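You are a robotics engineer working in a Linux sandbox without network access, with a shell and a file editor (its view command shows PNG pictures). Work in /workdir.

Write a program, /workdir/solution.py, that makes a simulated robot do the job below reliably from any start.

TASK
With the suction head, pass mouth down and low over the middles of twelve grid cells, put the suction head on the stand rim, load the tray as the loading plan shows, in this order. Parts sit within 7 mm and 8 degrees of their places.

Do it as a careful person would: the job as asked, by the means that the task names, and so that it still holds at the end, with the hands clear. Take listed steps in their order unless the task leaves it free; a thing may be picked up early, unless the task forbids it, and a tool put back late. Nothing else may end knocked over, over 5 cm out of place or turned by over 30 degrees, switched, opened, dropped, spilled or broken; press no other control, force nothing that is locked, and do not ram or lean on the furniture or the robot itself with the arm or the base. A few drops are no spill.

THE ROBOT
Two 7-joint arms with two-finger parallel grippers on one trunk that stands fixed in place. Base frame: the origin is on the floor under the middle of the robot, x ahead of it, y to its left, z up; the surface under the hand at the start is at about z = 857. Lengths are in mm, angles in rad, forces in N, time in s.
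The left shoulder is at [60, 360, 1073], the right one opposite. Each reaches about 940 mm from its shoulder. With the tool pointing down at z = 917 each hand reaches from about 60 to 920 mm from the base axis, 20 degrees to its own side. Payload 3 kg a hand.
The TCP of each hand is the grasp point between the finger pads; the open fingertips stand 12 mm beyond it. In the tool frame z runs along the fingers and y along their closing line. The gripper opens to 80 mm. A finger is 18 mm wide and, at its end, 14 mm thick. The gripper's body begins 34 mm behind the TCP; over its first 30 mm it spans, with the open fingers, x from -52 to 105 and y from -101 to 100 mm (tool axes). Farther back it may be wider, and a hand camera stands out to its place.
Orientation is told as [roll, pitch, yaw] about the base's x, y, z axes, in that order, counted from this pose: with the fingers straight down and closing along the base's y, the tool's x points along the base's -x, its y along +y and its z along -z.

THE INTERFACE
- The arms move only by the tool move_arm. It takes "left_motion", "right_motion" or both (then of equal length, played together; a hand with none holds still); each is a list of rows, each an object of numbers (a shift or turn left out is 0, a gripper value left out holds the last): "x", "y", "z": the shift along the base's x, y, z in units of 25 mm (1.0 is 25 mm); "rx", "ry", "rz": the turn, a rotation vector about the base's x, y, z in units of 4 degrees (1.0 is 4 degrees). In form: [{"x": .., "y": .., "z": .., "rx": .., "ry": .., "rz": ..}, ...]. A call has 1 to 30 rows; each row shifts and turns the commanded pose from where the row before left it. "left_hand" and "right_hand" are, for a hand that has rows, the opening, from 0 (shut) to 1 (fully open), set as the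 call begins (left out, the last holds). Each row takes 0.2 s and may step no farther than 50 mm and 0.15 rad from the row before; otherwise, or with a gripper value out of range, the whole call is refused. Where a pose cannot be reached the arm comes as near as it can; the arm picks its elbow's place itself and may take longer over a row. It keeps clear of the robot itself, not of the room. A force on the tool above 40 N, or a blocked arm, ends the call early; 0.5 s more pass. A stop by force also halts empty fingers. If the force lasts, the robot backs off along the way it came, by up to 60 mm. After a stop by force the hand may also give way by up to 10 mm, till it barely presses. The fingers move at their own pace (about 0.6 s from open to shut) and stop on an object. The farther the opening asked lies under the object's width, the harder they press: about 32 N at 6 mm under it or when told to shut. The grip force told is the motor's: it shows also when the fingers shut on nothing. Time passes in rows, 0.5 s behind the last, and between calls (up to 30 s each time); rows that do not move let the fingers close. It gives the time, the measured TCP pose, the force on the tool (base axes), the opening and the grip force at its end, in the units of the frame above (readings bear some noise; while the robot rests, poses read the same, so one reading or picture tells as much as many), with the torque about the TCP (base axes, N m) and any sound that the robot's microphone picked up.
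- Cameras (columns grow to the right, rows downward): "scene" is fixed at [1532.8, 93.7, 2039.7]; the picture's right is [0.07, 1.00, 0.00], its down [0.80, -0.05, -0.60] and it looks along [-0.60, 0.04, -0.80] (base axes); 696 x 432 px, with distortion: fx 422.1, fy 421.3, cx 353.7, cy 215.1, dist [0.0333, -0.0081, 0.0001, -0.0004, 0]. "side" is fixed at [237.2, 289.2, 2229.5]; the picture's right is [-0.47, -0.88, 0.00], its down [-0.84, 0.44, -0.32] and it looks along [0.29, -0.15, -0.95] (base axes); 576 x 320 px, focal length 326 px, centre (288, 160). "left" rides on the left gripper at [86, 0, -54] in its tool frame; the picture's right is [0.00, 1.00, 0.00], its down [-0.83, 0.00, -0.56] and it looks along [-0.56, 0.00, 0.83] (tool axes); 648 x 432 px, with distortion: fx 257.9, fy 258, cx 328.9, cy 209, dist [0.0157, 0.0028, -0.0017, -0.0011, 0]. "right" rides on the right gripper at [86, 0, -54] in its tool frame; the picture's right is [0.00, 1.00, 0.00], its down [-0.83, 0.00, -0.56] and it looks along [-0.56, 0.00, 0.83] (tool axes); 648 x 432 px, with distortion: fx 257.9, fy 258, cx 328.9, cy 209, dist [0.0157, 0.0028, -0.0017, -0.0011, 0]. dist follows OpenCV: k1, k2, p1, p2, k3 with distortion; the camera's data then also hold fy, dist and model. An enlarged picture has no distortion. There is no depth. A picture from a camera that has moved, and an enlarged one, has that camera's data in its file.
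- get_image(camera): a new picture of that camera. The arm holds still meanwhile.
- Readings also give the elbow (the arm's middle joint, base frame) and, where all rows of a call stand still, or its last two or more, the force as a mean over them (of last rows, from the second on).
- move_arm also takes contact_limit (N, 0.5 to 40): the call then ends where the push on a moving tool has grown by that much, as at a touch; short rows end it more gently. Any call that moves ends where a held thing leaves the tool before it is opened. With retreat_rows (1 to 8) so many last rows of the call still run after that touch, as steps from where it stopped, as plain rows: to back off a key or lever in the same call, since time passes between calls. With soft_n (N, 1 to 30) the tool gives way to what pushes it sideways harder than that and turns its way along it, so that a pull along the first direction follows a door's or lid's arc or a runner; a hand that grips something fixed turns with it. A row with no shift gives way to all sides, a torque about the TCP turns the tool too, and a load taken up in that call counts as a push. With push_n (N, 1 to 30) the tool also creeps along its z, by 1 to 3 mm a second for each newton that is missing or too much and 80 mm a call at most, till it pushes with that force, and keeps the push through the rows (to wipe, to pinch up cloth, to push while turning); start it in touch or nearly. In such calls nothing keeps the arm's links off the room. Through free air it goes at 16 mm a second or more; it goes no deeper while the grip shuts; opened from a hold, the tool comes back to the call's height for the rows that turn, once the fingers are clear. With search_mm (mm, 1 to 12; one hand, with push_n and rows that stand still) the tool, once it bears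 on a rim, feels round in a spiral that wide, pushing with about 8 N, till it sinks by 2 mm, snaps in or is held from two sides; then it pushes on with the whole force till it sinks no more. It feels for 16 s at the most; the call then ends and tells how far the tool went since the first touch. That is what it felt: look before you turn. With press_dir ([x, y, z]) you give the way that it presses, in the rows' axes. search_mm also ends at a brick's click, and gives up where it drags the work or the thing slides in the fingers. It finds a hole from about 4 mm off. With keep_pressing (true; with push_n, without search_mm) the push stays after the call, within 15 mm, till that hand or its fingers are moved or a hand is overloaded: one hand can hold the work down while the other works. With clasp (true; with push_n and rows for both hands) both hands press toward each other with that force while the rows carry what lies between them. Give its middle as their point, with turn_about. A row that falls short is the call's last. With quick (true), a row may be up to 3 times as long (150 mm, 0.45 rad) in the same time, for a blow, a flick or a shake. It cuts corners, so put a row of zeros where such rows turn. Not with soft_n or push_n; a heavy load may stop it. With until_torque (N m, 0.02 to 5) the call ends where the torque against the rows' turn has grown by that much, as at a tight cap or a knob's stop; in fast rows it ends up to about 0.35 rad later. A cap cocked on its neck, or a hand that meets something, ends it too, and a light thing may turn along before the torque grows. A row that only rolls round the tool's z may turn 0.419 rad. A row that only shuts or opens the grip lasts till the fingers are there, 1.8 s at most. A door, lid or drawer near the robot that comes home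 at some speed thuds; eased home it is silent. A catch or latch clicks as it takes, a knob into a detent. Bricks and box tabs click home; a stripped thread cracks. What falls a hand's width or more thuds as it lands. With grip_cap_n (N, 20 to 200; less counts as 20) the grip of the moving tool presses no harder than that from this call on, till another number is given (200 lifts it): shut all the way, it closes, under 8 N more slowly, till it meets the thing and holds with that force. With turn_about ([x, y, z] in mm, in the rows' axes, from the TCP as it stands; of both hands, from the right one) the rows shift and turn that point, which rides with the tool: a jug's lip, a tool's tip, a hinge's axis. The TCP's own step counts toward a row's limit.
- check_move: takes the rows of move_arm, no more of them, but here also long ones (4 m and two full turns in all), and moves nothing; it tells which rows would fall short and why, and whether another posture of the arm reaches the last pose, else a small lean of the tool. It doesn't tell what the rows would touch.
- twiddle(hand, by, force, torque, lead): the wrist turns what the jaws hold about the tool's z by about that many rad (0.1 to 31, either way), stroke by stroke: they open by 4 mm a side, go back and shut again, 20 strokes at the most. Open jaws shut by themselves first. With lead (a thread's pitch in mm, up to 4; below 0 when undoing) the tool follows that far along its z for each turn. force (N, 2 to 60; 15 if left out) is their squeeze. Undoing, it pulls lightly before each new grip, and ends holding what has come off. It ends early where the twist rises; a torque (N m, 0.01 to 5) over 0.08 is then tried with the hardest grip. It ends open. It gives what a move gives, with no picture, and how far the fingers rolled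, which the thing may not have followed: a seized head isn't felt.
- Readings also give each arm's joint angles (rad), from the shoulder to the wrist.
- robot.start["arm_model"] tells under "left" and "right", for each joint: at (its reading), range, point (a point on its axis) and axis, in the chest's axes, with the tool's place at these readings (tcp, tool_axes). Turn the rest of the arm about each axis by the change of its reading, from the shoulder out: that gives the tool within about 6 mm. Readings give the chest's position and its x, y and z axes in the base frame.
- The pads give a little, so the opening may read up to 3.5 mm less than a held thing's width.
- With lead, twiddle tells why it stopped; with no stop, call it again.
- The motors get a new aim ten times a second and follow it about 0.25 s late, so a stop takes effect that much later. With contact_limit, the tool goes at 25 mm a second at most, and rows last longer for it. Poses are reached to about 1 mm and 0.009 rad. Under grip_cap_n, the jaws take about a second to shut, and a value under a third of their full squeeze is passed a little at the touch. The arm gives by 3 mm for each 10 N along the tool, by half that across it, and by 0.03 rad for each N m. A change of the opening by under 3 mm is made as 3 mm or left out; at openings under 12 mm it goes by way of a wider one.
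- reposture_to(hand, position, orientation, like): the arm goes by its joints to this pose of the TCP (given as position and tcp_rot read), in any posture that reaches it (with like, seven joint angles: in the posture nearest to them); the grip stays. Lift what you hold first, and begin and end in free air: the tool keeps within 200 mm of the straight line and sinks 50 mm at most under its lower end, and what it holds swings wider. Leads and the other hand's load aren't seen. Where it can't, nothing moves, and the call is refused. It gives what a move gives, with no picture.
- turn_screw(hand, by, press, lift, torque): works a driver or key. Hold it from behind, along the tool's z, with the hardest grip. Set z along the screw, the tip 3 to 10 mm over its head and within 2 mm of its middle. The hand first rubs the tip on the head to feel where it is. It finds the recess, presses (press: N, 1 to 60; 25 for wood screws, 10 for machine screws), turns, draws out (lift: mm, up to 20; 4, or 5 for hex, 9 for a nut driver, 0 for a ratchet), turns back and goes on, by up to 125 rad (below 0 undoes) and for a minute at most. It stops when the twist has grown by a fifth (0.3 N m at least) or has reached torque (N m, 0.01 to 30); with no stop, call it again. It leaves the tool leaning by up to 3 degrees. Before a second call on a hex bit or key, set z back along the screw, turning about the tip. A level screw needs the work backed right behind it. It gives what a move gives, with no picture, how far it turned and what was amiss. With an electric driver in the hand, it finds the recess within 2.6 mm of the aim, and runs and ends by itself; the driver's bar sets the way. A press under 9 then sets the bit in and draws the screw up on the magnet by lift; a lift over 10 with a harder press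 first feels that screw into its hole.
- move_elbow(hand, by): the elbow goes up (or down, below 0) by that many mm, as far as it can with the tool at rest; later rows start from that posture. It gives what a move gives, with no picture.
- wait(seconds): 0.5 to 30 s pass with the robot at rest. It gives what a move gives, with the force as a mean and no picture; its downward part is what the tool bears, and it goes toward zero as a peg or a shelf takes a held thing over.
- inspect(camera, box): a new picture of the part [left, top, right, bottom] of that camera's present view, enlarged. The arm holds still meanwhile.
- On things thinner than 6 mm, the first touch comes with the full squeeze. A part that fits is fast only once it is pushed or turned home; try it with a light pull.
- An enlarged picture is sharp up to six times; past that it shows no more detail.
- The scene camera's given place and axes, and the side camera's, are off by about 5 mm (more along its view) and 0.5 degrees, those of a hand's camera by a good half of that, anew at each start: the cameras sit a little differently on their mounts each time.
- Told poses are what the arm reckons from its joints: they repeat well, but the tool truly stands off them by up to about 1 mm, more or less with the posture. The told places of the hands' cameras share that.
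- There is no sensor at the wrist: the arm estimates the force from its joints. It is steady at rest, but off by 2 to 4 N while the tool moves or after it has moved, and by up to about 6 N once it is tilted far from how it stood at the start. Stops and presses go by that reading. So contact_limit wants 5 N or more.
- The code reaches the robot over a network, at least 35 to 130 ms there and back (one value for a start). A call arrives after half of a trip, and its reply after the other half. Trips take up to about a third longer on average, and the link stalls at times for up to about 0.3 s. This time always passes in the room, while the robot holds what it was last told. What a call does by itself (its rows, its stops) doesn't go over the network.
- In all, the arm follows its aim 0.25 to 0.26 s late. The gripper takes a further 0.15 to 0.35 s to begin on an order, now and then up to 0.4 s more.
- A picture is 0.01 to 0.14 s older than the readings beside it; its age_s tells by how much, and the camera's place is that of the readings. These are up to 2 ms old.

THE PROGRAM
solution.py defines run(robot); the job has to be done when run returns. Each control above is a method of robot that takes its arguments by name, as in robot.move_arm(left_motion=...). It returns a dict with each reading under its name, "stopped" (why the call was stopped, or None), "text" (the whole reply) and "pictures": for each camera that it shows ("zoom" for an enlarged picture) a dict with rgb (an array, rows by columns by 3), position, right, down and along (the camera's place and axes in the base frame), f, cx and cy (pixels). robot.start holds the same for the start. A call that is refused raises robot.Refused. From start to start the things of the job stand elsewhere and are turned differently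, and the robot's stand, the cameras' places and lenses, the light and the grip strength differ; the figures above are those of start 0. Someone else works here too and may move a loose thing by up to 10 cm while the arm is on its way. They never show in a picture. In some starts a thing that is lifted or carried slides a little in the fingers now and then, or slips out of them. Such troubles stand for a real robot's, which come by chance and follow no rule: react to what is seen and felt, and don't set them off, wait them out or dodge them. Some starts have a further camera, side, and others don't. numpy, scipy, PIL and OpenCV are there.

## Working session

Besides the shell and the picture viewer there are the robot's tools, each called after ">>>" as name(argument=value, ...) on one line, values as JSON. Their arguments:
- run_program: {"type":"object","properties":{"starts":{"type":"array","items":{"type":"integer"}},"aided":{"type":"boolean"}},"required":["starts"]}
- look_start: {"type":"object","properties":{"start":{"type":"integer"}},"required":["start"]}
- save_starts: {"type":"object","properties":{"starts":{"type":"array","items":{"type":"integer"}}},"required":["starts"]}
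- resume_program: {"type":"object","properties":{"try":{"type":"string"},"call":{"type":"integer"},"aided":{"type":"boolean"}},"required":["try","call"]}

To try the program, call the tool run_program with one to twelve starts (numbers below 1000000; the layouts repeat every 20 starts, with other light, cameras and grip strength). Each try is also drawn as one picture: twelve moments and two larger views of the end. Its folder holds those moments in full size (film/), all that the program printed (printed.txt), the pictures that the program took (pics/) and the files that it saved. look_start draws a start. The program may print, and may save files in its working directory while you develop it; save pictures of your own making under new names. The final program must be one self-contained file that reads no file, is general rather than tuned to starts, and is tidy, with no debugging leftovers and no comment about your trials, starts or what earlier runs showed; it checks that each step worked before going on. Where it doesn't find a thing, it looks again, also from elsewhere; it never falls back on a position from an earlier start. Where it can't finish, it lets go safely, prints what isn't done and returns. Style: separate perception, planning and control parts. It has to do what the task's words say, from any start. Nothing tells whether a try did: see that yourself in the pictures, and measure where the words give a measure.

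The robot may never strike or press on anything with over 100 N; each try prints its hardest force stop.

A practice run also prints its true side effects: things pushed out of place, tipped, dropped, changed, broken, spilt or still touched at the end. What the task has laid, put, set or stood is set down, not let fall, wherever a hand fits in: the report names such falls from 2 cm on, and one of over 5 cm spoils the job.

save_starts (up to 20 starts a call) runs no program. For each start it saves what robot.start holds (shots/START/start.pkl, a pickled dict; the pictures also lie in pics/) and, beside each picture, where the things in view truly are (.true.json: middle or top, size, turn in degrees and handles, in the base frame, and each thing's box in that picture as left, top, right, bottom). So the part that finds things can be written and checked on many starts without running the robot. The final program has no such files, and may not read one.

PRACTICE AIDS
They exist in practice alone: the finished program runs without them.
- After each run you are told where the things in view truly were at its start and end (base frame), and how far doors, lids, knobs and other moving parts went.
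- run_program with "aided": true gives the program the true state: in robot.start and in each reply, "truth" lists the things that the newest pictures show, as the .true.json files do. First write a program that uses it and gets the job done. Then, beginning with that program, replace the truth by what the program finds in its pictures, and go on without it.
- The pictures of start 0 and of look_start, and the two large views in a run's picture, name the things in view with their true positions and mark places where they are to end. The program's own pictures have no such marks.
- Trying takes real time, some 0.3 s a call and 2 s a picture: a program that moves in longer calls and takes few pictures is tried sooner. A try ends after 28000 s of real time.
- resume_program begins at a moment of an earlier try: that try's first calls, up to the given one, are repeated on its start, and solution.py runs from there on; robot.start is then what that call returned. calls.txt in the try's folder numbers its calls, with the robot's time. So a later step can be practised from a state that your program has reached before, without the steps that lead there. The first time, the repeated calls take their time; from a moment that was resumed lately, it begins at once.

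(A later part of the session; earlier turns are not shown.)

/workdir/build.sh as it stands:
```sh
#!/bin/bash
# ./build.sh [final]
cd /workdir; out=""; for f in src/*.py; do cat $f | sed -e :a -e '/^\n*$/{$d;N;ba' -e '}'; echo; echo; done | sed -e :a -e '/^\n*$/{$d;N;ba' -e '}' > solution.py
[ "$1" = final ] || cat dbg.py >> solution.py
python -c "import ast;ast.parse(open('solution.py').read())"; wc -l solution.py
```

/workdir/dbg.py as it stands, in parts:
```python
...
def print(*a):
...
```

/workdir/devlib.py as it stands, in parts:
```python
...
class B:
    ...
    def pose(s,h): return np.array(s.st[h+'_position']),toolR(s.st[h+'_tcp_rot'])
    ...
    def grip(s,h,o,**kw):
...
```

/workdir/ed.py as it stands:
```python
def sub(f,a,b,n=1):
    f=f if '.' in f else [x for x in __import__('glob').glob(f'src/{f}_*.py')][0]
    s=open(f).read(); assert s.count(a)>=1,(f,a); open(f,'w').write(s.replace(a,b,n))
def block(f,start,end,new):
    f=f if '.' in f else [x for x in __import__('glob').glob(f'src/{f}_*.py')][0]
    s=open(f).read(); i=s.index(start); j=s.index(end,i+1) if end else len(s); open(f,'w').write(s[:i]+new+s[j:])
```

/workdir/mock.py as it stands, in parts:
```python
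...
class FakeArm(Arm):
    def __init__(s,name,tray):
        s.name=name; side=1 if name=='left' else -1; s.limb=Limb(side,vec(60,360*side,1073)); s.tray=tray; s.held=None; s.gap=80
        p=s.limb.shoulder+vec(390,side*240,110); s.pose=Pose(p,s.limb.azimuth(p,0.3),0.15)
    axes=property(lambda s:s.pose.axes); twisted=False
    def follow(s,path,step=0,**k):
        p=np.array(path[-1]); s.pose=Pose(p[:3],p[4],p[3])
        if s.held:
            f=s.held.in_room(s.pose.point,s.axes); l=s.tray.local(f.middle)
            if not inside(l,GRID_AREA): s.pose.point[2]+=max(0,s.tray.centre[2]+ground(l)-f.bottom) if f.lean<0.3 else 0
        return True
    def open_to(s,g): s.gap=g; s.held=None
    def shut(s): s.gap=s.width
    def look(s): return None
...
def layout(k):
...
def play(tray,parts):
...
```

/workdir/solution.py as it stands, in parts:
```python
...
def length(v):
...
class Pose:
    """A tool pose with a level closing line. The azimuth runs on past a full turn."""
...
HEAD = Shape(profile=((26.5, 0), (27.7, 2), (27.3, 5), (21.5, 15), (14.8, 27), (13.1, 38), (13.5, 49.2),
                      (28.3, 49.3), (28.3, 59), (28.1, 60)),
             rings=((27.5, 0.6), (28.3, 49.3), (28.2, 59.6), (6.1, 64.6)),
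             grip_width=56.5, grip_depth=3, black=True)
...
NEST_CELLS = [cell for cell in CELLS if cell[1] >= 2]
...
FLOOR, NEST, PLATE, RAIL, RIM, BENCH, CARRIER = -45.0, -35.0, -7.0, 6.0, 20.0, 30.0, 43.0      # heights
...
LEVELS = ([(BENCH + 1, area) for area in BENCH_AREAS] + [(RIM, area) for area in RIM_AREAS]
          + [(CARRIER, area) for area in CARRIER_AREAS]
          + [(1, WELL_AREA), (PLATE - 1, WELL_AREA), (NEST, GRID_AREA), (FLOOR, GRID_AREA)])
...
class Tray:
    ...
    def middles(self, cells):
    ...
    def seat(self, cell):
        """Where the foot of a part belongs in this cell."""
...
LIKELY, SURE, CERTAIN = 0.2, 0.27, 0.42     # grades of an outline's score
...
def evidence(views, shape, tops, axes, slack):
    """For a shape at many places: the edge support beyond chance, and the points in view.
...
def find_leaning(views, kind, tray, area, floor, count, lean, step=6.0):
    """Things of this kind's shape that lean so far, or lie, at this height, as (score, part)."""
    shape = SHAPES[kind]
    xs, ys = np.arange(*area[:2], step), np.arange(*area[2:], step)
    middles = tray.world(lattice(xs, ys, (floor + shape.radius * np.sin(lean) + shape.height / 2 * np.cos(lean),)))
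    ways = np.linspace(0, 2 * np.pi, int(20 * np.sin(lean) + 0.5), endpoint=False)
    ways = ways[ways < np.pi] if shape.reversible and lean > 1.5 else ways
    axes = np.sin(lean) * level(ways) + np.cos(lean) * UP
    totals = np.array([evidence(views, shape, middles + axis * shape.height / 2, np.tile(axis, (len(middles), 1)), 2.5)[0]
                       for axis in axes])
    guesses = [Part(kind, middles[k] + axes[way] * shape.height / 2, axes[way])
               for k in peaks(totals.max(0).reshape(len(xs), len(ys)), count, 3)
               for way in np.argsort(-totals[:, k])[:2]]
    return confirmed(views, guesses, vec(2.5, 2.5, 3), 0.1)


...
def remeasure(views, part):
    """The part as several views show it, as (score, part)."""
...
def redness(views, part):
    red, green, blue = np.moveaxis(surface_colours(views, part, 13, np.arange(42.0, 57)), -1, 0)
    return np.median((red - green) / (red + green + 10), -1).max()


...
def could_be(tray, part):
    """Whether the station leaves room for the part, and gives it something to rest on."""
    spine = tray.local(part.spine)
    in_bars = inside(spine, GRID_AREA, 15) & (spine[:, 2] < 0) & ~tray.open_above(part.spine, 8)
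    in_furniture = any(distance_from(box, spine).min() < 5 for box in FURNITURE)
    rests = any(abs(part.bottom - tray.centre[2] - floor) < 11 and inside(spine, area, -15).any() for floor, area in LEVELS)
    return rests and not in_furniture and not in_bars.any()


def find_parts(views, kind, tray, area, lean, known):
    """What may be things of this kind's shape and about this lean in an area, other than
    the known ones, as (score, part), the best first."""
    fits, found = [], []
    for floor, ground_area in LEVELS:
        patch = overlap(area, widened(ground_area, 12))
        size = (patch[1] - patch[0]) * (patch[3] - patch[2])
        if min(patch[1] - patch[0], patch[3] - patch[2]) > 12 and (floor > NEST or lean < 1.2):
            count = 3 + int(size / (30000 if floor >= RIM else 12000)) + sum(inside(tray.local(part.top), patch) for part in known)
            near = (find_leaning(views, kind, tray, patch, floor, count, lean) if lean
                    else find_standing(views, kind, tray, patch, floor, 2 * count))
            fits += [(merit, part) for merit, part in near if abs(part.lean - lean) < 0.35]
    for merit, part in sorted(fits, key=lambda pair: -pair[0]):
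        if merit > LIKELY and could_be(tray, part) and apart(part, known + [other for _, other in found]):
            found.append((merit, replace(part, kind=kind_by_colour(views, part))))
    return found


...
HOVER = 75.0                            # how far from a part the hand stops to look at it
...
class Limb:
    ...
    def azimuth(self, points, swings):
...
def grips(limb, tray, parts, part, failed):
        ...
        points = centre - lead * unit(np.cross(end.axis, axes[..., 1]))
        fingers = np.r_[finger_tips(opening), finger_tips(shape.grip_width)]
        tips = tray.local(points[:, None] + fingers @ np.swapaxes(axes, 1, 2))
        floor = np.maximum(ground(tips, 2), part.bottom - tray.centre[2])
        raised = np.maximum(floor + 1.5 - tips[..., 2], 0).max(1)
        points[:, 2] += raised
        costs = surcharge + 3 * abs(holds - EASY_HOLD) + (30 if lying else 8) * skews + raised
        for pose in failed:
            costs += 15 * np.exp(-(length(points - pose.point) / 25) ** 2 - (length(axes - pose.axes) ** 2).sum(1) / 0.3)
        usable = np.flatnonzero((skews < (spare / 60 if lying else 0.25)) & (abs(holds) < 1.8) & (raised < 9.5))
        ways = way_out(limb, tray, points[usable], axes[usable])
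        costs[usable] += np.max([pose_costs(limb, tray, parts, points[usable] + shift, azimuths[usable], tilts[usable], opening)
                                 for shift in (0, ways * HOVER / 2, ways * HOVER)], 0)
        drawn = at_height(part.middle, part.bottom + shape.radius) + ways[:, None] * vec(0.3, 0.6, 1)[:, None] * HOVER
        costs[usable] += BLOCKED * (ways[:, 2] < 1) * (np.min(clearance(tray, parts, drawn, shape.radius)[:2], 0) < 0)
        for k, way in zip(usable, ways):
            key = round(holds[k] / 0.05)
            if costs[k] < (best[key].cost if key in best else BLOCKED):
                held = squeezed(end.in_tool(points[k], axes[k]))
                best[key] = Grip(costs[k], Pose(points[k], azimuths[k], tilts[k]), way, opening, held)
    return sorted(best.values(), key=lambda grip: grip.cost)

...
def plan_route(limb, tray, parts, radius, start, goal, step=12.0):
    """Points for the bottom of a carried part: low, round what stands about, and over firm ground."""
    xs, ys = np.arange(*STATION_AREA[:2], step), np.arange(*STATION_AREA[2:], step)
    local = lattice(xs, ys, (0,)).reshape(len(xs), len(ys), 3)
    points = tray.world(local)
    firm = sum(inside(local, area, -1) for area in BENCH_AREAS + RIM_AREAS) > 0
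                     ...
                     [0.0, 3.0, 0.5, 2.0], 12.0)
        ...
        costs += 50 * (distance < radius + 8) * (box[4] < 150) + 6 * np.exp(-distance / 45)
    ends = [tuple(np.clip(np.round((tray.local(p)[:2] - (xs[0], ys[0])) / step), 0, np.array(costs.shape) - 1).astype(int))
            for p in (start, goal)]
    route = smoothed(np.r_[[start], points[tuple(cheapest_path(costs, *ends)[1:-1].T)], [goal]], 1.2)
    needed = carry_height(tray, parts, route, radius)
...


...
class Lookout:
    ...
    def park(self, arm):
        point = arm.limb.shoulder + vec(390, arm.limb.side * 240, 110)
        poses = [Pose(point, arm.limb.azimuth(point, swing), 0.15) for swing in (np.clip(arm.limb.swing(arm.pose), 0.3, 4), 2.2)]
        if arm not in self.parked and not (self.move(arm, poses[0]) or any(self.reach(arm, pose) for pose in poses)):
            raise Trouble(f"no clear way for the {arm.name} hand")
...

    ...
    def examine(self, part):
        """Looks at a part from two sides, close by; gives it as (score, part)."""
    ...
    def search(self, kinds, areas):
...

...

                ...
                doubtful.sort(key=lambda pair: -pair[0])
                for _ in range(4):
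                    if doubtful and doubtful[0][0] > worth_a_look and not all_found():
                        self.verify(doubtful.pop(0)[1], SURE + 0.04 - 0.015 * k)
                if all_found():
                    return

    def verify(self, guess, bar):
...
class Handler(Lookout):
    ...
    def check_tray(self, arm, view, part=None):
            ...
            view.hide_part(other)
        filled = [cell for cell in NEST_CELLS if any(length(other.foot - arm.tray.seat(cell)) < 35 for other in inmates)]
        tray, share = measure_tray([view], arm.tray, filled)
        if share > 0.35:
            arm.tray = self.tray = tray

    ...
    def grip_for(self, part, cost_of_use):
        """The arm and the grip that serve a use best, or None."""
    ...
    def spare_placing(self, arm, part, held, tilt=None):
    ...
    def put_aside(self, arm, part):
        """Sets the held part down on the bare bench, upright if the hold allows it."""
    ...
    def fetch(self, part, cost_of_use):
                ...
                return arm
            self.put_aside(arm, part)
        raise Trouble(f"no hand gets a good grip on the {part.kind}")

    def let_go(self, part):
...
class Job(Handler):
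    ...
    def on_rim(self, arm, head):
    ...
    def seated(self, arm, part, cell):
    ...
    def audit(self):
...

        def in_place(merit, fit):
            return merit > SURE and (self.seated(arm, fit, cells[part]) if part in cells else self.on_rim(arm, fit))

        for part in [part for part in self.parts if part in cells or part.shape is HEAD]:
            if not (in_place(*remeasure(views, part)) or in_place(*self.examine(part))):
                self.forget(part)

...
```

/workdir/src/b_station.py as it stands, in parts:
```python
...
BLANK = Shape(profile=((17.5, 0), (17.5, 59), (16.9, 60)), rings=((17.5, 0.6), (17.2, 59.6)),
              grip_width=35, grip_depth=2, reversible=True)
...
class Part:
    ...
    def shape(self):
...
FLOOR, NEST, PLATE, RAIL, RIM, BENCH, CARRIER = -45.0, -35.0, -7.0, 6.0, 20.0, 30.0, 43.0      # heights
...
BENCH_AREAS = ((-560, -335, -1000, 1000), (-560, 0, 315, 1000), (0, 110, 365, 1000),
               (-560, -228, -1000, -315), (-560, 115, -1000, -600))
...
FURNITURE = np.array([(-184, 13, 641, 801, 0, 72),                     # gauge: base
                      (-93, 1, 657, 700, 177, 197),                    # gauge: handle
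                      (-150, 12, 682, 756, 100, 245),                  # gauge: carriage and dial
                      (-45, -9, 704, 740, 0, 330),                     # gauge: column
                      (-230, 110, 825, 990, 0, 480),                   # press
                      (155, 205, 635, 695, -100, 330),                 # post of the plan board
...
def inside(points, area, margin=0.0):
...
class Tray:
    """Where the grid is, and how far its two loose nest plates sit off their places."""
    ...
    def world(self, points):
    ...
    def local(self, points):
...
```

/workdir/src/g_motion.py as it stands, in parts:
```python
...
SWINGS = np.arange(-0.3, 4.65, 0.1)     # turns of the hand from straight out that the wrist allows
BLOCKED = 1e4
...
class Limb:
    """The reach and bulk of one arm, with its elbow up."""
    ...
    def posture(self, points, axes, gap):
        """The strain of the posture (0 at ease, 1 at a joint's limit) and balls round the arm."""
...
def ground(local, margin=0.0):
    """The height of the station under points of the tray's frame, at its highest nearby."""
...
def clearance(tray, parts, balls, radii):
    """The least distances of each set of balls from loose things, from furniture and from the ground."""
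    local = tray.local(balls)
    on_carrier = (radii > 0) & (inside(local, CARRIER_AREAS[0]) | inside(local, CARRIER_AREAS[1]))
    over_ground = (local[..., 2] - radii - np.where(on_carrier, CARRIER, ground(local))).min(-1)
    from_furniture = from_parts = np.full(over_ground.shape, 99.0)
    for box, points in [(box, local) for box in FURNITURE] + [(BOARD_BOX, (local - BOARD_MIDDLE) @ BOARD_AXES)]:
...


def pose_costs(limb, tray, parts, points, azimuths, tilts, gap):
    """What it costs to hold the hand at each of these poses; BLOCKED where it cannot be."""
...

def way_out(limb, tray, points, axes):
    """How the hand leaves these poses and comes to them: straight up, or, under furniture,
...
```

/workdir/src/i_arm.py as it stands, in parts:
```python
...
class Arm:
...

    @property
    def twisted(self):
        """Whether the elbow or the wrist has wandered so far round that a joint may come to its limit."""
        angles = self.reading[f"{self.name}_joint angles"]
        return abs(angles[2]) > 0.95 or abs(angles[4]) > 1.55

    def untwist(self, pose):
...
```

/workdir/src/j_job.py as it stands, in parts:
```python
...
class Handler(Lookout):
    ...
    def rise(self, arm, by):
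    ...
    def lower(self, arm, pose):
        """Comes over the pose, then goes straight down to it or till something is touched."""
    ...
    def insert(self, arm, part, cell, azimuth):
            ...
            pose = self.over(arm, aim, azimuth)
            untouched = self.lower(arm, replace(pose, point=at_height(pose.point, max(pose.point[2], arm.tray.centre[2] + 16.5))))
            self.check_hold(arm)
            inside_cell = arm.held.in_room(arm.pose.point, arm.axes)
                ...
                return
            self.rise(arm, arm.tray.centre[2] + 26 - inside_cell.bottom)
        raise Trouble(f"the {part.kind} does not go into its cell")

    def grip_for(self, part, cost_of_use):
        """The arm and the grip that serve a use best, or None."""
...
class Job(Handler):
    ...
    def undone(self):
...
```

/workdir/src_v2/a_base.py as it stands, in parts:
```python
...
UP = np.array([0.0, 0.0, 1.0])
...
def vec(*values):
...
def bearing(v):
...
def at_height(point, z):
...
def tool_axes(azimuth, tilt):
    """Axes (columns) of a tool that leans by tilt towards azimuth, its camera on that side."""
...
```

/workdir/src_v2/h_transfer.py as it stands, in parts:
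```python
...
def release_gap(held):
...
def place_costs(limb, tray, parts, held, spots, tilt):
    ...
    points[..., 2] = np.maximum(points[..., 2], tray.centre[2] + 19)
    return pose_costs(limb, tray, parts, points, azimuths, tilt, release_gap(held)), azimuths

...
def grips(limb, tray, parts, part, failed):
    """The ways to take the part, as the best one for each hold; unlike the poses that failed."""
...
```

```bash
cd /workdir && python - <<'E'
from ed import *
sub('g','''    over_ground = (local[..., 2] - radii - np.where(on_carrier, CARRIER, ground(local))).min(-1)
''','''    over_ground = (local[..., 2] - 1.4 * radii - np.where(on_carrier, CARRIER, ground(local, radii / 2))).min(-1)
''')
sub('g','''    """The least distances of each set of balls from loose things, from furniture and from the ground."""''','''    """The least distances of each set of balls from loose things, from furniture and from the
    ground. The big balls keep a wider berth from the ground, as the wrist may hang lower."""''')
sub('j','''            untouched = self.lower(arm, replace(pose, point=at_height(pose.point, max(pose.point[2], arm.tray.centre[2] + 16.5))))
''','''            pose.point[2] = max(pose.point[2], arm.tray.centre[2] + 16.5)
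            untouched = self.lower(arm, pose)
            blocked = arm.blocked
''')
sub('j','''            self.rise(arm, arm.tray.centre[2] + 26 - inside_cell.bottom)
''','''            self.rise(arm, arm.tray.centre[2] + 26 - inside_cell.bottom)
            if blocked:
                break
''')
sub('i','''    @property
    def twisted(self):''','''    @property
    def blocked(self):
        return "blocked" in str(self.reading["stopped"])

    @property
    def twisted(self):''')
E
sed -i 's/twisted=False/twisted=blocked=False/' mock.py
(timeout 570 python mock.py 0 1 2 3 5 6 7 8 9 > /tmp/m1.txt 2>&1 & timeout 570 python mock.py 18 10 11 12 13 14 15 16 17 19 > /tmp/m2.txt 2>&1; wait); cat /tmp/m1.txt /tmp/m2.txt | cut -c1-260
```

```text
0 12 OK Rsu0.60/0 Rbu0.50/1 Lbu0.80/3 Rbu0.50/1 Rbu0.70/3 Lal0.50/0 Lal0.50/0 Lal0.50/1 Lal0.50/1 Lbr0.50/1 Lal0.50/0 Lal0.50/1 Lbr0.55/2 24s
1 12 OK Rsu0.50/0 Rbu0.60/3 Rbu0.40/1 Rbu0.50/1 Lal0.50/0 Lal0.50/1 Lal0.50/0 Lal0.65/2 Lbr0.50/1 Lal0.50/0 Lal0.50/2 Lbr0.50/1 19s
2 12 OK Rsu0.50/0 Rbu0.70/2 Rbu0.50/1 Rbu0.50/1 Lal0.50/0 Lal0.50/0 Lal0.50/1 Lal0.50/1 Lbr0.50/1 Lal0.50/1 Lal0.60/4 Lbr0.50/3 24s
3 12 OK Rsu0.50/0 Rbu0.75/2 Rbu0.50/1 Rbu0.50/1 Lal0.50/0 Lal0.50/0 Lal0.50/0 Lal0.80/3 Lbr0.50/2 Lal0.50/1 Lal0.50/0 Lbr0.65/5 25s
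5 12 OK Rsu0.50/0 Rbu0.55/1 Rbu0.50/0 Rbu0.50/1 Lal0.50/0 Ral0.50/0 Lal0.50/1 Lal0.50/1 Lbr0.50/0 Lal0.55/2 Lal0.50/1 Lbr0.50/1 29s
6 12 OK Rsu0.50/0 Rbu0.75/2 Rbu0.50/1 Rbu0.55/2 Lal0.50/0 Lal0.50/1 Lal0.50/1 Lal0.50/1 Lbr0.50/2 Lal0.50/1 Lal0.50/3 Lbr0.65/4 23s
7 12 OK Rsu0.50/0 Rbu0.65/3 Rbu0.50/1 Rbu0.50/1 Lal0.50/0 Lal0.50/1 Ral0.50/0 Lal0.50/1 Lbr0.60/2 Lal0.60/2 Lal0.50/1 Lbr0.90/6 [no clear way for the brass blank] Rbr0.50/0 26s
8 12 OK Rsu0.50/0 Rbu0.60/1 Rbu0.50/1 Rbu0.50/1 Lal0.50/0 Lal0.50/2 Lal0.50/0 Lal0.50/1 Lbr0.50/0 Lal0.50/4 Lal0.70/3 Lbr0.50/1 21s
9 12 OK Rsu0.60/0 Rbu0.50/1 Lbu0.80/3 Rbu0.50/1 Rbu0.70/2 Lal0.50/0 Lal0.50/1 Lal0.50/0 Lal0.50/1 Lbr0.50/1 Lal0.90/3 Lal0.50/1 Lbr0.55/7 28s
18 12 ['aluminium blank in row 1, column 3'] Rsu0.50/0 Rbu0.50/0 Rbu0.50/0 Rbu0.50/0 Ral0.80/2 Lal0.50/0 Ral0.50/1 Ral0.50/0 Lal0.75/2 Lbr0.45/2 Lal0.75/4 [no hand gets a good grip on the aluminium blank] Lbr0.50/1 [no hand gets a good grip on the aluminium bl
10 12 OK Lsu0.85/3 Rbu0.50/0 Lbu0.75/2 Rbu0.70/2 Rbu0.80/3 Lal0.50/0 Lal0.50/1 Lal0.50/0 Lal0.50/1 Lbr0.50/0 Lal0.50/0 Lal0.50/1 Lbr0.65/2 28s
11 12 OK Rsu0.50/0 Rbu0.65/2 Rbu0.50/0 Rbu0.50/1 Lal0.50/0 Lal0.50/0 Lal0.50/0 Lal0.50/1 Lbr0.45/2 Lal0.50/0 Lal0.50/1 Lbr0.55/2 28s
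12 12 OK Rsu0.60/0 Rbu0.50/1 Lbu0.80/3 Rbu0.50/1 Rbu0.70/2 Lal0.50/0 Lal0.50/1 Lal0.50/0 Lal0.60/3 Lbr0.50/1 Lal0.50/0 Lal0.70/6 Lbr0.50/1 27s
13 12 OK Rsu0.50/0 Rbu0.70/2 Rbu0.50/1 Rbu0.50/1 Ral0.50/0 Lal0.50/1 Lal0.65/1 Lal0.50/1 Lbr0.50/1 Lal0.50/0 Lal0.50/3 Lbr0.50/1 23s
14 12 OK Rsu0.60/0 Rbu0.50/3 Lbu0.80/3 Rbu0.50/1 Rbu0.70/2 Lal0.50/0 Lal0.50/1 Lal0.50/1 Lal0.50/1 Lbr0.60/2 Lal0.50/0 Lal0.45/1 Lbr0.50/1 26s
15 12 OK Rsu0.50/0 Rbu0.75/2 Rbu0.50/1 Rbu0.55/2 Lal0.50/0 Lal0.50/0 Lal0.50/0 Lal0.60/2 Lbr0.50/1 Lal0.50/0 Lal0.50/2 Lbr0.50/1 26s
16 12 OK Rsu0.50/0 Rbu0.75/2 Rbu0.50/1 Rbu0.55/1 Lal0.50/0 Lal0.50/1 Lal0.50/1 Lal0.50/1 Lbr0.55/3 Lal0.50/0 Lal0.50/1 Lbr0.90/8 [no clear way for the brass blank] Rbr0.50/1 21s
17 12 OK Rsu0.60/0 Rbu0.50/3 Lbu0.80/3 Rbu0.50/1 Rbu0.70/2 Lal0.50/1 Lal0.55/2 Lal0.50/0 Lal0.50/1 Lbr0.50/1 Lal0.50/1 Lal0.50/1 Lbr0.50/1 26s
19 12 OK Rsu0.50/0 Rbu0.60/1 Rbu0.50/1 Rbu0.50/1 Lal0.50/0 Ral0.50/0 Lal0.50/2 Lal0.50/1 Lbr0.50/0 Lal0.50/0 Lal-0.35/7 Ral0.50/1 Lbr0.50/1 26s
```

```bash
cd /workdir && python - <<'E'
from ed import *
sub('g','''    over_ground = (local[..., 2] - 1.4 * radii - np.where(on_carrier, CARRIER, ground(local, radii / 2))).min(-1)
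    from_furniture = from_parts = np.full(over_ground.shape, 99.0)
''','''    over_ground = local[..., 2] - radii - np.where(on_carrier, CARRIER, ground(local, radii / 2))
    from_furniture = from_parts = np.full(over_ground.shape[:-1], 99.0)
''')
sub('g','''    """The least distances of each set of balls from loose things, from furniture and from the
    ground. The big balls keep a wider berth from the ground, as the wrist may hang lower."""''','''    """The least distances of each set of balls from loose things and from furniture, and the
    height of each ball over the ground."""''')
block('g','def pose_costs(','def way_out(','''def pose_costs(limb, tray, parts, points, azimuths, tilts, gap, berth=0.0):
    """What it costs to hold the hand at each of these poses; BLOCKED where it cannot be, or
    where the wrist has less than the berth under it."""
    axes = tool_axes(azimuths, tilts)
    points = np.broadcast_to(points, axes.shape[:-1])
    strain, balls, radii = limb.posture(points, axes, gap)
    swing = limb.side * (azimuths - bearing(points - limb.shoulder))
    cost = 2 * strain ** 2 + 0.4 * abs(swing) ** 0.8
    blocked = (strain > 1) | (swing < SWINGS[0] - 0.1) | (swing > SWINGS[-1] + 0.1)
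    if tray is not None:
        from_parts, from_furniture, over_ground = clearance(tray, parts, balls, radii)
        under_wrist = over_ground[..., radii > 50].min(-1)
        cost += sum(weight * np.exp(-abs(room) / scale) for room, weight, scale
                    in ((from_parts, 4, 4), (from_furniture, 6, 15), (under_wrist, 8, 12)))
        blocked |= np.min([from_parts, from_furniture, over_ground.min(-1), under_wrist - berth], 0) < 0
    return np.where(blocked, BLOCKED, cost)


''')
sub('h','tilt, release_gap(held)), azimuths','tilt, release_gap(held), berth=20), azimuths')
E
(timeout 570 python mock.py 0 7 9 3 12 > /tmp/m1.txt 2>&1 & timeout 570 python mock.py 18 10 16 19 > /tmp/m2.txt 2>&1; wait); cat /tmp/m1.txt /tmp/m2.txt | cut -c1-260; python mock2.py head 1 8 | cut -c1-200
```

```text
0 12 OK Rsu0.60/0 Rbu0.50/1 Lbu0.75/3 Rbu0.50/1 Rbu0.60/3 Lal0.50/0 Lal0.50/1 Lal0.50/1 Lal0.50/1 Lbr0.50/1 Lal0.45/0 Lal0.50/1 Lbr0.50/2 31s
7 12 OK Rsu0.50/0 Rbu0.60/3 Rbu0.50/1 Rbu0.50/1 Lal0.50/0 Lal0.50/1 Ral0.50/0 Lal0.50/1 Lbr0.60/2 Lal0.55/2 Lal0.50/1 Lbr0.85/6 [no clear way for the brass blank] Rbr0.50/1 30s
9 12 OK Rsu0.60/0 Rbu0.80/5 Rbu0.50/1 Rbu0.65/2 Lal0.50/0 Lal0.50/1 Lal0.50/0 Lal0.50/1 Lbr0.50/1 Lal0.80/4 Lal0.50/1 Lbr0.55/7 25s
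3 12 OK Rsu0.50/0 Rbu0.65/3 Rbu0.50/1 Rbu0.50/1 Lal0.50/0 Lal0.50/0 Lal0.50/0 Lal0.45/4 Lbr0.50/2 Lal0.50/1 Lal0.50/0 Lbr0.60/5 22s
12 12 OK Rsu0.60/0 Rbu0.80/5 Rbu0.50/1 Rbu0.65/2 Lal0.50/0 Lal0.50/1 Lal0.50/0 Lal0.60/3 Lbr0.50/1 Lal0.50/0 Lal0.70/7 Lbr0.50/1 22s
18 12 OK Rsu0.50/0 Rbu0.50/0 Rbu0.50/0 Rbu0.50/0 Ral0.70/3 Lal0.50/0 Ral0.50/1 Ral0.50/0 Lal0.70/2 Lbr0.45/2 Lal0.75/5 Lal0.95/9 Lal0.50/0 Lbr0.50/1 35s
10 12 OK Lsu0.85/3 Rbu0.50/0 Lbu0.65/2 Rbu0.60/2 Rbu0.75/4 Lal0.50/0 Lal0.50/1 Lal0.50/0 Lal0.50/1 Lbr0.50/1 Lal0.50/0 Lal0.50/1 Lbr0.60/2 30s
16 12 OK Rsu0.50/0 Rbu0.65/3 Rbu0.50/1 Rbu0.55/1 Lal0.50/0 Lal0.50/1 Lal0.50/1 Lal0.50/1 Lbr0.55/3 Lal0.50/0 Lal0.50/1 Lbr0.90/9 [no clear way for the brass blank] Rbr0.50/1 24s
19 12 OK Rsu0.50/0 Rbu0.55/1 Rbu0.50/1 Rbu0.50/1 Lal0.50/0 Ral0.50/0 Lal0.50/2 Lal0.50/1 Lbr0.50/0 Lal0.50/0 Lal-0.35/7 Ral0.50/1 Lbr0.50/2 27s
ok   4 suc [  -9. -170.] 1.6 Lsu1.19/5 Lsu0.85/3 8s
ok   10 suc [-99.  49.] 2.0 Lsu0.97/4 Lsu0.85/3 7s
ok   5 suc [-250.   19.] 3.5 Rsu1.37/5 Rsu0.50/0 5s
ok   8 suc [-135.   33.] 3.4 Lsu0.97/4 Rsu0.50/0 5s
ok   2 suc [-209. -125.] 2.8 Lsu1.27/4 Rsu0.50/0 5s
ok   6 suc [-160.   18.] 1.3 Lsu1.02/3 Rsu0.50/0 5s
ok   1 suc [113. 104.] 3.0 Lsu-0.82/4 Rsu0.50/0 5s
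ok   5 suc [ -54. -176.] 4.6 Rsu1.27/5 Rsu0.50/0 4s
```

```bash
cd /workdir && (timeout 560 python mock2.py move 5 70 > /tmp/m1.txt 2>&1 & timeout 560 python mock2.py lie 6 60 > /tmp/m2.txt 2>&1; wait); grep -c ^ok /tmp/m1.txt /tmp/m2.txt; grep -hv ^ok /tmp/m1.txt /tmp/m2.txt | cut -c1-200
```

```text
/tmp/m1.txt:66
/tmp/m2.txt:54
FAIL 6 alu [ 52. 653.] 0 [no hand gets a good gr] [no hand gets a good gr] [no hand gets a good gr] [no hand gets a good gr] [no hand gets a good gr] 18s
FAIL 18 alu [ 61. 652.] 0 [no hand gets a good gr] [no hand gets a good gr] [no hand gets a good gr] [no hand gets a good gr] [no hand gets a good gr] 18s
FAIL 2 bra [ 73. 657.] 0 [no hand gets a good gr] [no hand gets a good gr] [no hand gets a good gr] [no hand gets a good gr] [no hand gets a good gr] 18s
FAIL 8 alu [ 74. 669.] 0 [no hand gets a good gr] [no hand gets a good gr] [no hand gets a good gr] [no hand gets a good gr] [no hand gets a good gr] 19s
FAIL 8 alu [ 68. 616.] 2.1 [no hand gets a good gr] [no hand gets a good gr] [no hand gets a good gr] [no hand gets a good gr] [no hand gets a good gr] 3s
FAIL 15 alu [ 90. 513.] 2.2 [no hand gets a good gr] [no hand gets a good gr] [no hand gets a good gr] [no hand gets a good gr] [no hand gets a good gr] 2s
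FAIL 8 alu [ 61. 648.] 3.8 [no hand gets a good gr] [no hand gets a good gr] [no hand gets a good gr] [no hand gets a good gr] [no hand gets a good gr] 3s
FAIL 13 bus [ 72. 184.] 4.8 [no hand gets a good gr] [no hand gets a good gr] [no hand gets a good gr] [no hand gets a good gr] [no hand gets a good gr] 1s
FAIL 4 alu [-31. 208.] 3.1 [no hand gets a good gr] [no hand gets a good gr] [no hand gets a good gr] [no hand gets a good gr] [no hand gets a good gr] 0s
FAIL 1 alu [ 49. 569.] 5.7 [no hand gets a good gr] [no hand gets a good gr] [no hand gets a good gr] [no hand gets a good gr] [no hand gets a good gr] 2s
```

```bash
cd /workdir && cat > t46.py <<'E'
from mock import *
for gy in map(float,sys.argv[1:]):
    tray=Tray(vec(802,gy,840),0,np.zeros((2,2))); limb=Limb(1,vec(60,360,1073)); print('gy',gy,'   y=560..780 step 15')
    for x in range(100,-60,-15):
        row=''
        for y in range(560,781,15):
            p=Part('brass blank',tray.world(vec(x,y,90)),UP)
            if any(inside(vec(x,y),b,-18) and b[4]<10 for b in FURNITURE) or not any(inside(vec(x,y),A,5) for A in BENCH_AREAS): row+='  #'; continue
            g=grips(limb,tray,[],p,[]); row+=f'{min(g[0].cost,99):3.0f}' if g else '  .'
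        print(f'{x:4d}',row,flush=True)
E
(python t46.py 1 151 > /tmp/m1.txt & python t46.py -198 51 > /tmp/m2.txt; wait); cat /tmp/m1.txt /tmp/m2.txt; python - <<'E'
from mock import *
for k in range(20):
    tray,parts=layout(k)
    print(k,[tray.local(p.top)[:2].round().tolist() for p in parts if p.shape is BLANK and tray.local(p.top)[1]>590 and tray.local(p.top)[0]>-60],end='; ')
E
```

```text
gy 1.0    y=560..780 step 15
 100   6  7  8  .  .  .  .  .  .  .  .  .  .  .  .
  85   5  6  7  9 11  .  .  .  .  .  .  .  .  .  .
  70   3  4  5  6  7  8 10  .  .  .  .  .  .  .  .
  55   2  3  3  4  5  6  7 11  .  .  .  .  .  .  .
  40   2  2  2  3  5  7  7  8 11  .  .  .  .  .  .
  25   1  2  2  3  4  #  #  #  #  #  #  #  #  #  #
  10   1  1  2  3  5  #  #  #  #  #  #  #  #  #  #
  -5   #  #  #  #  #  #  #  #  #  #  #  #  #  #  #
 -20   1  2  3  4  6  #  #  #  #  #  #  #  #  #  #
 -35   1  2  3  4  6  #  #  #  #  #  #  #  #  #  #
 -50   1  2  3  4  6  #  #  #  #  #  #  #  #  #  #
gy 151.0    y=560..780 step 15
 100   8 10 13  .  .  .  .  .  .  .  .  .  .  .  .
  85   5  6  8 10 13  .  .  .  .  .  .  .  .  .  .
  70   3  4  5  6  8 12  .  .  .  .  .  .  .  .  .
  55   2  3  3  4  6  8  .  .  .  .  .  .  .  .  .
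  40   2  2  3  4  6  8  9  .  .  .  .  .  .  .  .
  25   1  2  2  4  6  #  #  #  #  #  #  #  #  #  #
  10   1  1  2  4  6  #  #  #  #  #  #  #  #  #  #
  -5   #  #  #  #  #  #  #  #  #  #  #  #  #  #  #
 -20   1  2  3  5  7  #  #  #  #  #  #  #  #  #  #
 -35   1  2  3  4  7  #  #  #  #  #  #  #  #  #  #
 -50   1  2  3  4  7  #  #  #  #  #  #  #  #  #  #
gy -198.0    y=560..780 step 15
 100   6  6  8  .  .  .  .  .  .  .  .  .  .  .  .
  85   5  6  7  9 11  .  .  .  .  .  .  .  .  .  .
  70   4  4  5  6  6  8  9  .  .  .  .  .  .  .  .
  55   3  3  3  4  5  6  8 12  .  .  .  .  .  .  .
  40   2  2  2  4  5  7  7  9  .  .  .  .  .  .  .
  25   1  2  2  3  4  #  #  #  #  #  #  #  #  #  #
  10   1  1  2  4  5  #  #  #  #  #  #  #  #  #  #
  -5   #  #  #  #  #  #  #  #  #  #  #  #  #  #  #
 -20   1  2  3  3  5  #  #  #  #  #  #  #  #  #  #
 -35   1  2  3  3  5  #  #  #  #  #  #  #  #  #  #
 -50   1  2  3  3  5  #  #  #  #  #  #  #  #  #  #
gy 51.0    y=560..780 step 15
 100   6  7  9  .  .  .  .  .  .  .  .  .  .  .  .
  85   5  6  7  9 11  .  .  .  .  .  .  .  .  .  .
  70   3  4  5  6  7  8 12  .  .  .  .  .  .  .  .
  55   2  3  3  4  5  6  8 12  .  .  .  .  .  .  .
  40   2  2  2  3  5  7  7 10  .  .  .  .  .  .  .
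  25   1  2  2  3  4  #  #  #  #  #  #  #  #  #  #
  10   1  1  2  3  5  #  #  #  #  #  #  #  #  #  #
  -5   #  #  #  #  #  #  #  #  #  #  #  #  #  #  #
 -20   1  2  3  4  7  #  #  #  #  #  #  #  #  #  #
 -35   1  2  3  4  7  #  #  #  #  #  #  #  #  #  #
 -50   1  2  3  4  6  #  #  #  #  #  #  #  #  #  #
0 []; 1 []; 2 [[28.0, 595.0]]; 3 []; 4 []; 5 []; 6 [[35.0, 608.0]]; 7 [[-49.0, 600.0]]; 8 []; 9 [[-2.0, 622.0]]; 10 []; 11 []; 12 []; 13 []; 14 []; 15 []; 16 [[31.0, 594.0]]; 17 []; 18 [[60.0, 651.0]]; 19 [[-27.0, 622.0]]; 
```

```bash
cd /workdir && python - <<'E'
from ed import *
sub('j','''                    self.put_aside(arm, part)
                except Trouble:
''','''                    self.put_aside(arm, part)
                except (Trouble, self.robot.Refused):
''')
E
./build.sh final && python - <<'E'
import ast,re
s=open('solution.py').read(); t=ast.parse(s)
names=set()
for n in ast.walk(t):
    if isinstance(n,(ast.FunctionDef,ast.ClassDef)): names.add(n.name)
    if isinstance(n,ast.Name) and isinstance(n.ctx,ast.Store): names.add(n.id)
    if isinstance(n,ast.arg): names.add(n.arg)
    if isinstance(n,ast.alias): names.add(n.asname or n.name)
print([n for n in sorted(names) if len(re.findall(r'\b'+n+r'\b',s))<2])
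for f in ast.walk(t):
    if isinstance(f,ast.FunctionDef):
        used={n.id for n in ast.walk(f) if isinstance(n,ast.Name) and isinstance(n.ctx,ast.Load)}
        st={n.id for n in ast.walk(f) if isinstance(n,ast.Name) and isinstance(n.ctx,ast.Store)}|{a.arg for a in f.args.args}
        u=st-used-{'_','self','cls'}
        if u: print(f.name,u)
print([(i+1,len(l)) for i,l in enumerate(s.split('\n')) if len(l)>120])
print(re.findall(r'\n\n\n\n',s).__len__())
E
```

```text
1918 solution.py
['run']
redness {'blue'}
[(706, 122), (775, 124), (787, 131), (1165, 121), (1168, 128), (1251, 123), (1462, 129), (1643, 121), (1734, 126)]
0
```

```bash
cd /workdir && python - <<'E'
from ed import *
sub('e','''    totals = np.array([evidence(views, shape, middles + axis * shape.height / 2, np.tile(axis, (len(middles), 1)), 2.5)[0]
                       for axis in axes])
''','''    totals = np.array([evidence(views, shape, middles + axis * shape.height / 2,
                                np.broadcast_to(axis, middles.shape), 2.5)[0] for axis in axes])
''')
sub('e','''    rests = any(abs(part.bottom - tray.centre[2] - floor) < 11 and inside(spine, area, -15).any() for floor, area in LEVELS)
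''','''    rests = any(abs(part.bottom - tray.centre[2] - floor) < 11 and inside(spine, area, -15).any()
                for floor, area in LEVELS)
''')
sub('e','''            count = 3 + int(size / (30000 if floor >= RIM else 12000)) + sum(inside(tray.local(part.top), patch) for part in known)
''','''            count = 3 + int(size / (30000 if floor >= RIM else 12000))
            count += sum(inside(tray.local(part.top), patch) for part in known)
''')
sub('e','''    red, green, blue = np.moveaxis(''','''    red, green, _ = np.moveaxis(''')
sub('h','''            costs += 15 * np.exp(-(length(points - pose.point) / 25) ** 2 - (length(axes - pose.axes) ** 2).sum(1) / 0.3)
''','''            unlike = (length(points - pose.point) / 25) ** 2 + (length(axes - pose.axes) ** 2).sum(1) / 0.3
            costs += 15 * np.exp(-unlike)
''')
sub('h','''        costs[usable] += np.max([pose_costs(limb, tray, parts, points[usable] + shift, azimuths[usable], tilts[usable], opening)
                                 for shift in (0, ways * HOVER / 2, ways * HOVER)], 0)
''','''        approach = [points[usable] + share * HOVER * ways for share in (0, 0.5, 1)]
        costs[usable] += np.max([pose_costs(limb, tray, parts, stage, azimuths[usable], tilts[usable], opening)
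                                 for stage in approach], 0)
''')
sub('h','''    ends = [tuple(np.clip(np.round((tray.local(p)[:2] - (xs[0], ys[0])) / step), 0, np.array(costs.shape) - 1).astype(int))
            for p in (start, goal)]
''','''    ends = [np.unravel_index(length((points - end)[..., :2]).argmin(), costs.shape) for end in (start, goal)]
''')
sub('j','''        poses = [Pose(point, arm.limb.azimuth(point, swing), 0.15) for swing in (np.clip(arm.limb.swing(arm.pose), 0.3, 4), 2.2)]
''','''        swings = np.clip(arm.limb.swing(arm.pose), 0.3, 4), 2.2
        poses = [Pose(point, arm.limb.azimuth(point, swing), 0.15) for swing in swings]
''')
sub('j','''        filled = [cell for cell in NEST_CELLS if any(length(other.foot - arm.tray.seat(cell)) < 35 for other in inmates)]
''','''        filled = [cell for cell in NEST_CELLS
                  if any(length(other.foot - arm.tray.seat(cell)) < 35 for other in inmates)]
''')
sub('j','''        for _ in range(4):
            standing = part.lean < 0.3
            choice = (standing and self.grip_for(part, lambda arm, grip: cost_of_use(arm, grip.held))
                      or self.grip_for(part, lambda arm, grip: self.spare_placing(arm, part, grip.held).cost)
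                      or self.grip_for(part, lambda arm, grip: self.spare_placing(arm, part, grip.held, grip.pose.tilt).cost))
''','''        def use(arm, grip):
            return cost_of_use(arm, grip.held)

        def stand_up(arm, grip):
            return self.spare_placing(arm, part, grip.held).cost

        def lay_down(arm, grip):
            return self.spare_placing(arm, part, grip.held, grip.pose.tilt).cost

        for _ in range(4):
            standing = part.lean < 0.3
            purposes = (use, stand_up, lay_down) if standing else (stand_up, lay_down)
            choice = next(filter(None, (self.grip_for(part, purpose) for purpose in purposes)), None)
''')
sub('j','''        def in_place(merit, fit):
            return merit > SURE and (self.seated(arm, fit, cells[part]) if part in cells else self.on_rim(arm, fit))

        for part in [part for part in self.parts if part in cells or part.shape is HEAD]:
            if not (in_place(*remeasure(views, part)) or in_place(*self.examine(part))):
''','''        def in_place(part, merit, fit):
            return merit > SURE and (self.seated(arm, fit, cells[part]) if part in cells else self.on_rim(arm, fit))

        for part in [part for part in self.parts if part in cells or part.shape is HEAD]:
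            if not (in_place(part, *remeasure(views, part)) or in_place(part, *self.examine(part))):
''')
E
./build.sh final; awk 'length>120' solution.py; timeout 400 python mock.py 18 10 | cut -c1-260; sed -n 1,20p solution.py
```

```text
1931 solution.py
18 12 OK Rsu0.50/0 Rbu0.50/0 Rbu0.50/0 Rbu0.50/0 Ral0.70/3 Lal0.50/0 Ral0.50/1 Ral0.50/0 Lal0.70/2 Lbr0.45/2 Lal0.75/5 Lal0.95/9 Lal0.50/0 Lbr0.50/1 31s
10 12 OK Lsu0.85/3 Rbu0.50/0 Lbu0.65/2 Rbu0.60/2 Rbu0.75/4 Lal0.50/0 Lal0.50/1 Lal0.50/0 Lal0.50/1 Lbr0.50/1 Lal0.50/0 Lal0.50/1 Lbr0.60/2 28s
"""Sweeps a cell grid with a suction head, then loads the tray after its plan.

Lengths are in mm and angles in rad, in the robot's base frame unless said otherwise.
"""
from collections import Counter
from contextlib import suppress
from dataclasses import dataclass, replace
from itertools import product

import cv2
import numpy as np
from scipy import ndimage, sparse
from scipy.sparse.csgraph import dijkstra
from scipy.spatial.transform import Rotation

UP = np.array([0.0, 0.0, 1.0])


class Trouble(Exception):
    """A step could not be done."""
```

```bash
cd /workdir && cat > t47.py <<'E'
from mock import *
for arg in sys.argv[1:]:
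    k,gy=map(int,arg.split(':')); tray,parts=layout(k); d=vec(0,gy-tray.centre[1],0); tray.centre=tray.centre+d
    for p in parts: p.top=p.top+d
    far=max(min(length(p.top-vec(60,s*360,1073)) for s in (1,-1)) for p in parts)
    m=play(tray,parts); print(k,gy,round(far),'OK' if not m.undone() else m.undone()[:3],' '.join(m.notes)[:230],flush=True)
E
(timeout 575 python t47.py 1:-48 2:-98 3:-148 6:-248 7:201 8:251 9:-48 19:-98 > /tmp/m1.txt 2>&1 & timeout 575 python t47.py 10:201 12:-148 13:201 16:-48 17:151 18:-248 18:-98 5:-298 > /tmp/m2.txt 2>&1; wait); cat /tmp/m1.txt /tmp/m2.txt
```

```text
1 -48 813 OK Rsu0.50/0 Rbu0.55/3 Rbu0.45/0 Rbu0.50/1 Lal0.60/1 Lal0.50/1 Lal0.50/0 Lal0.65/2 Lbr0.50/1 Lal0.50/1 Lal0.50/2 Lbr0.50/1
2 -98 804 OK Rsu0.50/0 Rbu0.50/1 Rbu0.50/0 Rbu0.50/0 Lal0.65/2 Ral0.50/0 Ral0.50/0 Lal0.50/1 Lbr0.50/1 Lal0.50/1 Lal0.60/4 Lbr0.50/3
3 -148 853 OK Rsu0.50/0 Rbu0.50/0 Rbu0.50/0 Rbu0.50/0 Ral0.60/1 Lal0.70/2 Ral0.50/0 Lal0.50/2 Lbr0.55/2 Lal0.50/1 Lal0.50/0 Lbr0.60/5
6 -248 851 OK Rsu0.50/0 Rbu0.50/0 Rbu0.50/0 Rbu0.50/1 Ral0.50/0 Lal0.50/0 Ral0.50/1 Ral0.50/0 Lal0.75/3 Lbr0.60/2 Ral0.45/0 Lal0.65/3 Lbr0.60/4
7 201 872 OK Lsu0.70/2 Rbu0.50/2 Lbu0.60/2 Lbu0.65/1 Lbu0.70/2 Lal0.50/0 Lal0.50/1 Lal0.50/1 Lal0.50/1 Lbr0.60/2 Lal0.60/2 Lal0.50/1 Lbr0.85/6
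8 251 925 OK Lsu0.65/1 Rbu0.50/1 Lbu0.50/1 Lbu0.55/1 Lbu0.50/0 Lal0.50/0 Lal0.60/2 Lal0.50/0 Lal0.50/1 Lbr0.50/0 Lal0.55/4 Lal0.75/6 Lbr0.50/1
9 -48 838 OK Rsu0.50/0 Rbu0.55/1 Rbu0.50/1 Rbu0.50/0 Lal0.55/1 Ral0.50/0 Lal0.50/0 Lal0.50/1 Lbr0.50/1 Lal0.70/5 Lal0.50/1 Lbr0.60/7
19 -98 798 OK Rsu0.50/0 Rbu0.55/0 Rbu0.50/0 Rbu0.50/0 Ral0.60/1 Ral0.50/0 Lal0.55/2 Lal0.50/1 Lbr0.50/0 Lal0.50/1 Lal-0.35/7 Ral0.45/0 Lbr0.50/2
10 201 877 OK Lsu0.75/2 Rbu0.50/0 Lbu0.60/2 Rbu0.70/3 Lbu0.70/3 Lal0.50/0 Lal0.50/1 Lal0.50/0 Lal0.50/1 Lbr0.50/0 Lal0.45/0 Lal0.50/1 Lbr0.60/3
12 -148 812 OK Rsu0.50/0 Rbu0.50/0 Rbu0.50/0 Rbu0.50/0 Lal0.50/0 Ral0.50/0 Lal0.70/3 Lal0.65/2 Lal0.70/3 Lbr0.50/0 Lal0.50/1 Lal0.40/6 Lbr0.50/1
13 201 871 OK Lsu0.70/2 Lbu0.70/2 Lbu0.60/1 Lbu0.55/1 Lal0.50/1 Lal0.50/1 Lal0.55/2 Lal0.50/1 Lbr0.50/1 Lal0.50/0 Lal0.60/4 Lbr0.50/1
16 -48 808 OK Rsu0.50/0 Rbu0.50/1 Rbu0.50/0 Rbu0.50/1 Lal0.55/1 Lal0.50/1 Lal0.50/1 Lal0.50/1 Lbr0.55/3 Lal0.50/0 Lal0.50/1 Lbr0.90/9 [no clear way for the brass blank] Rbr0.50/0
17 151 850 OK Lsu0.75/3 Rbu0.50/3 Lbu0.65/2 Rbu0.60/2 Rbu0.70/4 Lal0.50/1 Lal0.60/2 Lal0.50/0 Lal0.50/1 Lbr0.50/1 Lal0.50/1 Lal0.50/1 Lbr0.50/1
18 -248 859 OK Rsu0.50/0 Rbu0.50/0 Rbu0.50/0 Rbu0.50/0 Ral0.60/1 Ral0.80/4 Ral0.50/0 Lal0.75/3 Lbr0.55/3 Lal0.75/7 Lal0.90/8 Lal0.50/1 Rbr0.50/1
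18 -98 842 OK Rsu0.50/0 Rbu0.50/1 Rbu0.50/0 Rbu0.50/0 Lal0.70/2 Lal0.50/1 Ral0.50/0 Lal0.50/1 Lbr0.45/2 Lal0.75/5 Lal0.90/13 [no clear way for the aluminium blank] Lbr0.50/1 Ral0.45/1
5 -298 828 OK Rsu0.50/0 Rbu0.50/0 Rbu0.50/0 Rbu0.50/0 Ral0.50/0 Ral0.50/1 Ral0.80/6 Ral0.50/1 Lbr0.65/2 Lal0.55/2 Ral0.45/1 Ral0.55/2 Lbr0.50/1 [no clear way to the brass blank] Lbr0.55/2 [no clear way to the brass blank] Lbr0.60/4
```

```bash
cd /workdir && ./build.sh final && cp -r src src_v3 && cp solution.py solution_v3.py && tail -14 solution.py
```

```text
1931 solution.py
        return steps + [f"{kind} in row {row + 1}, column {column + 1}"
                        for (row, column), kind in self.plan.items() if (row, column) not in self.loaded]


def run(robot):
    job = Job(robot)
    try:
        job.work()
    except (Trouble, robot.Refused) as trouble:
        print(f"stopped: {trouble}")
    for arm in job.arms:
        with suppress(Trouble, robot.Refused):
            job.park(arm)
    print("not done: " + "; ".join(job.undone()) if job.undone() else "done")
```

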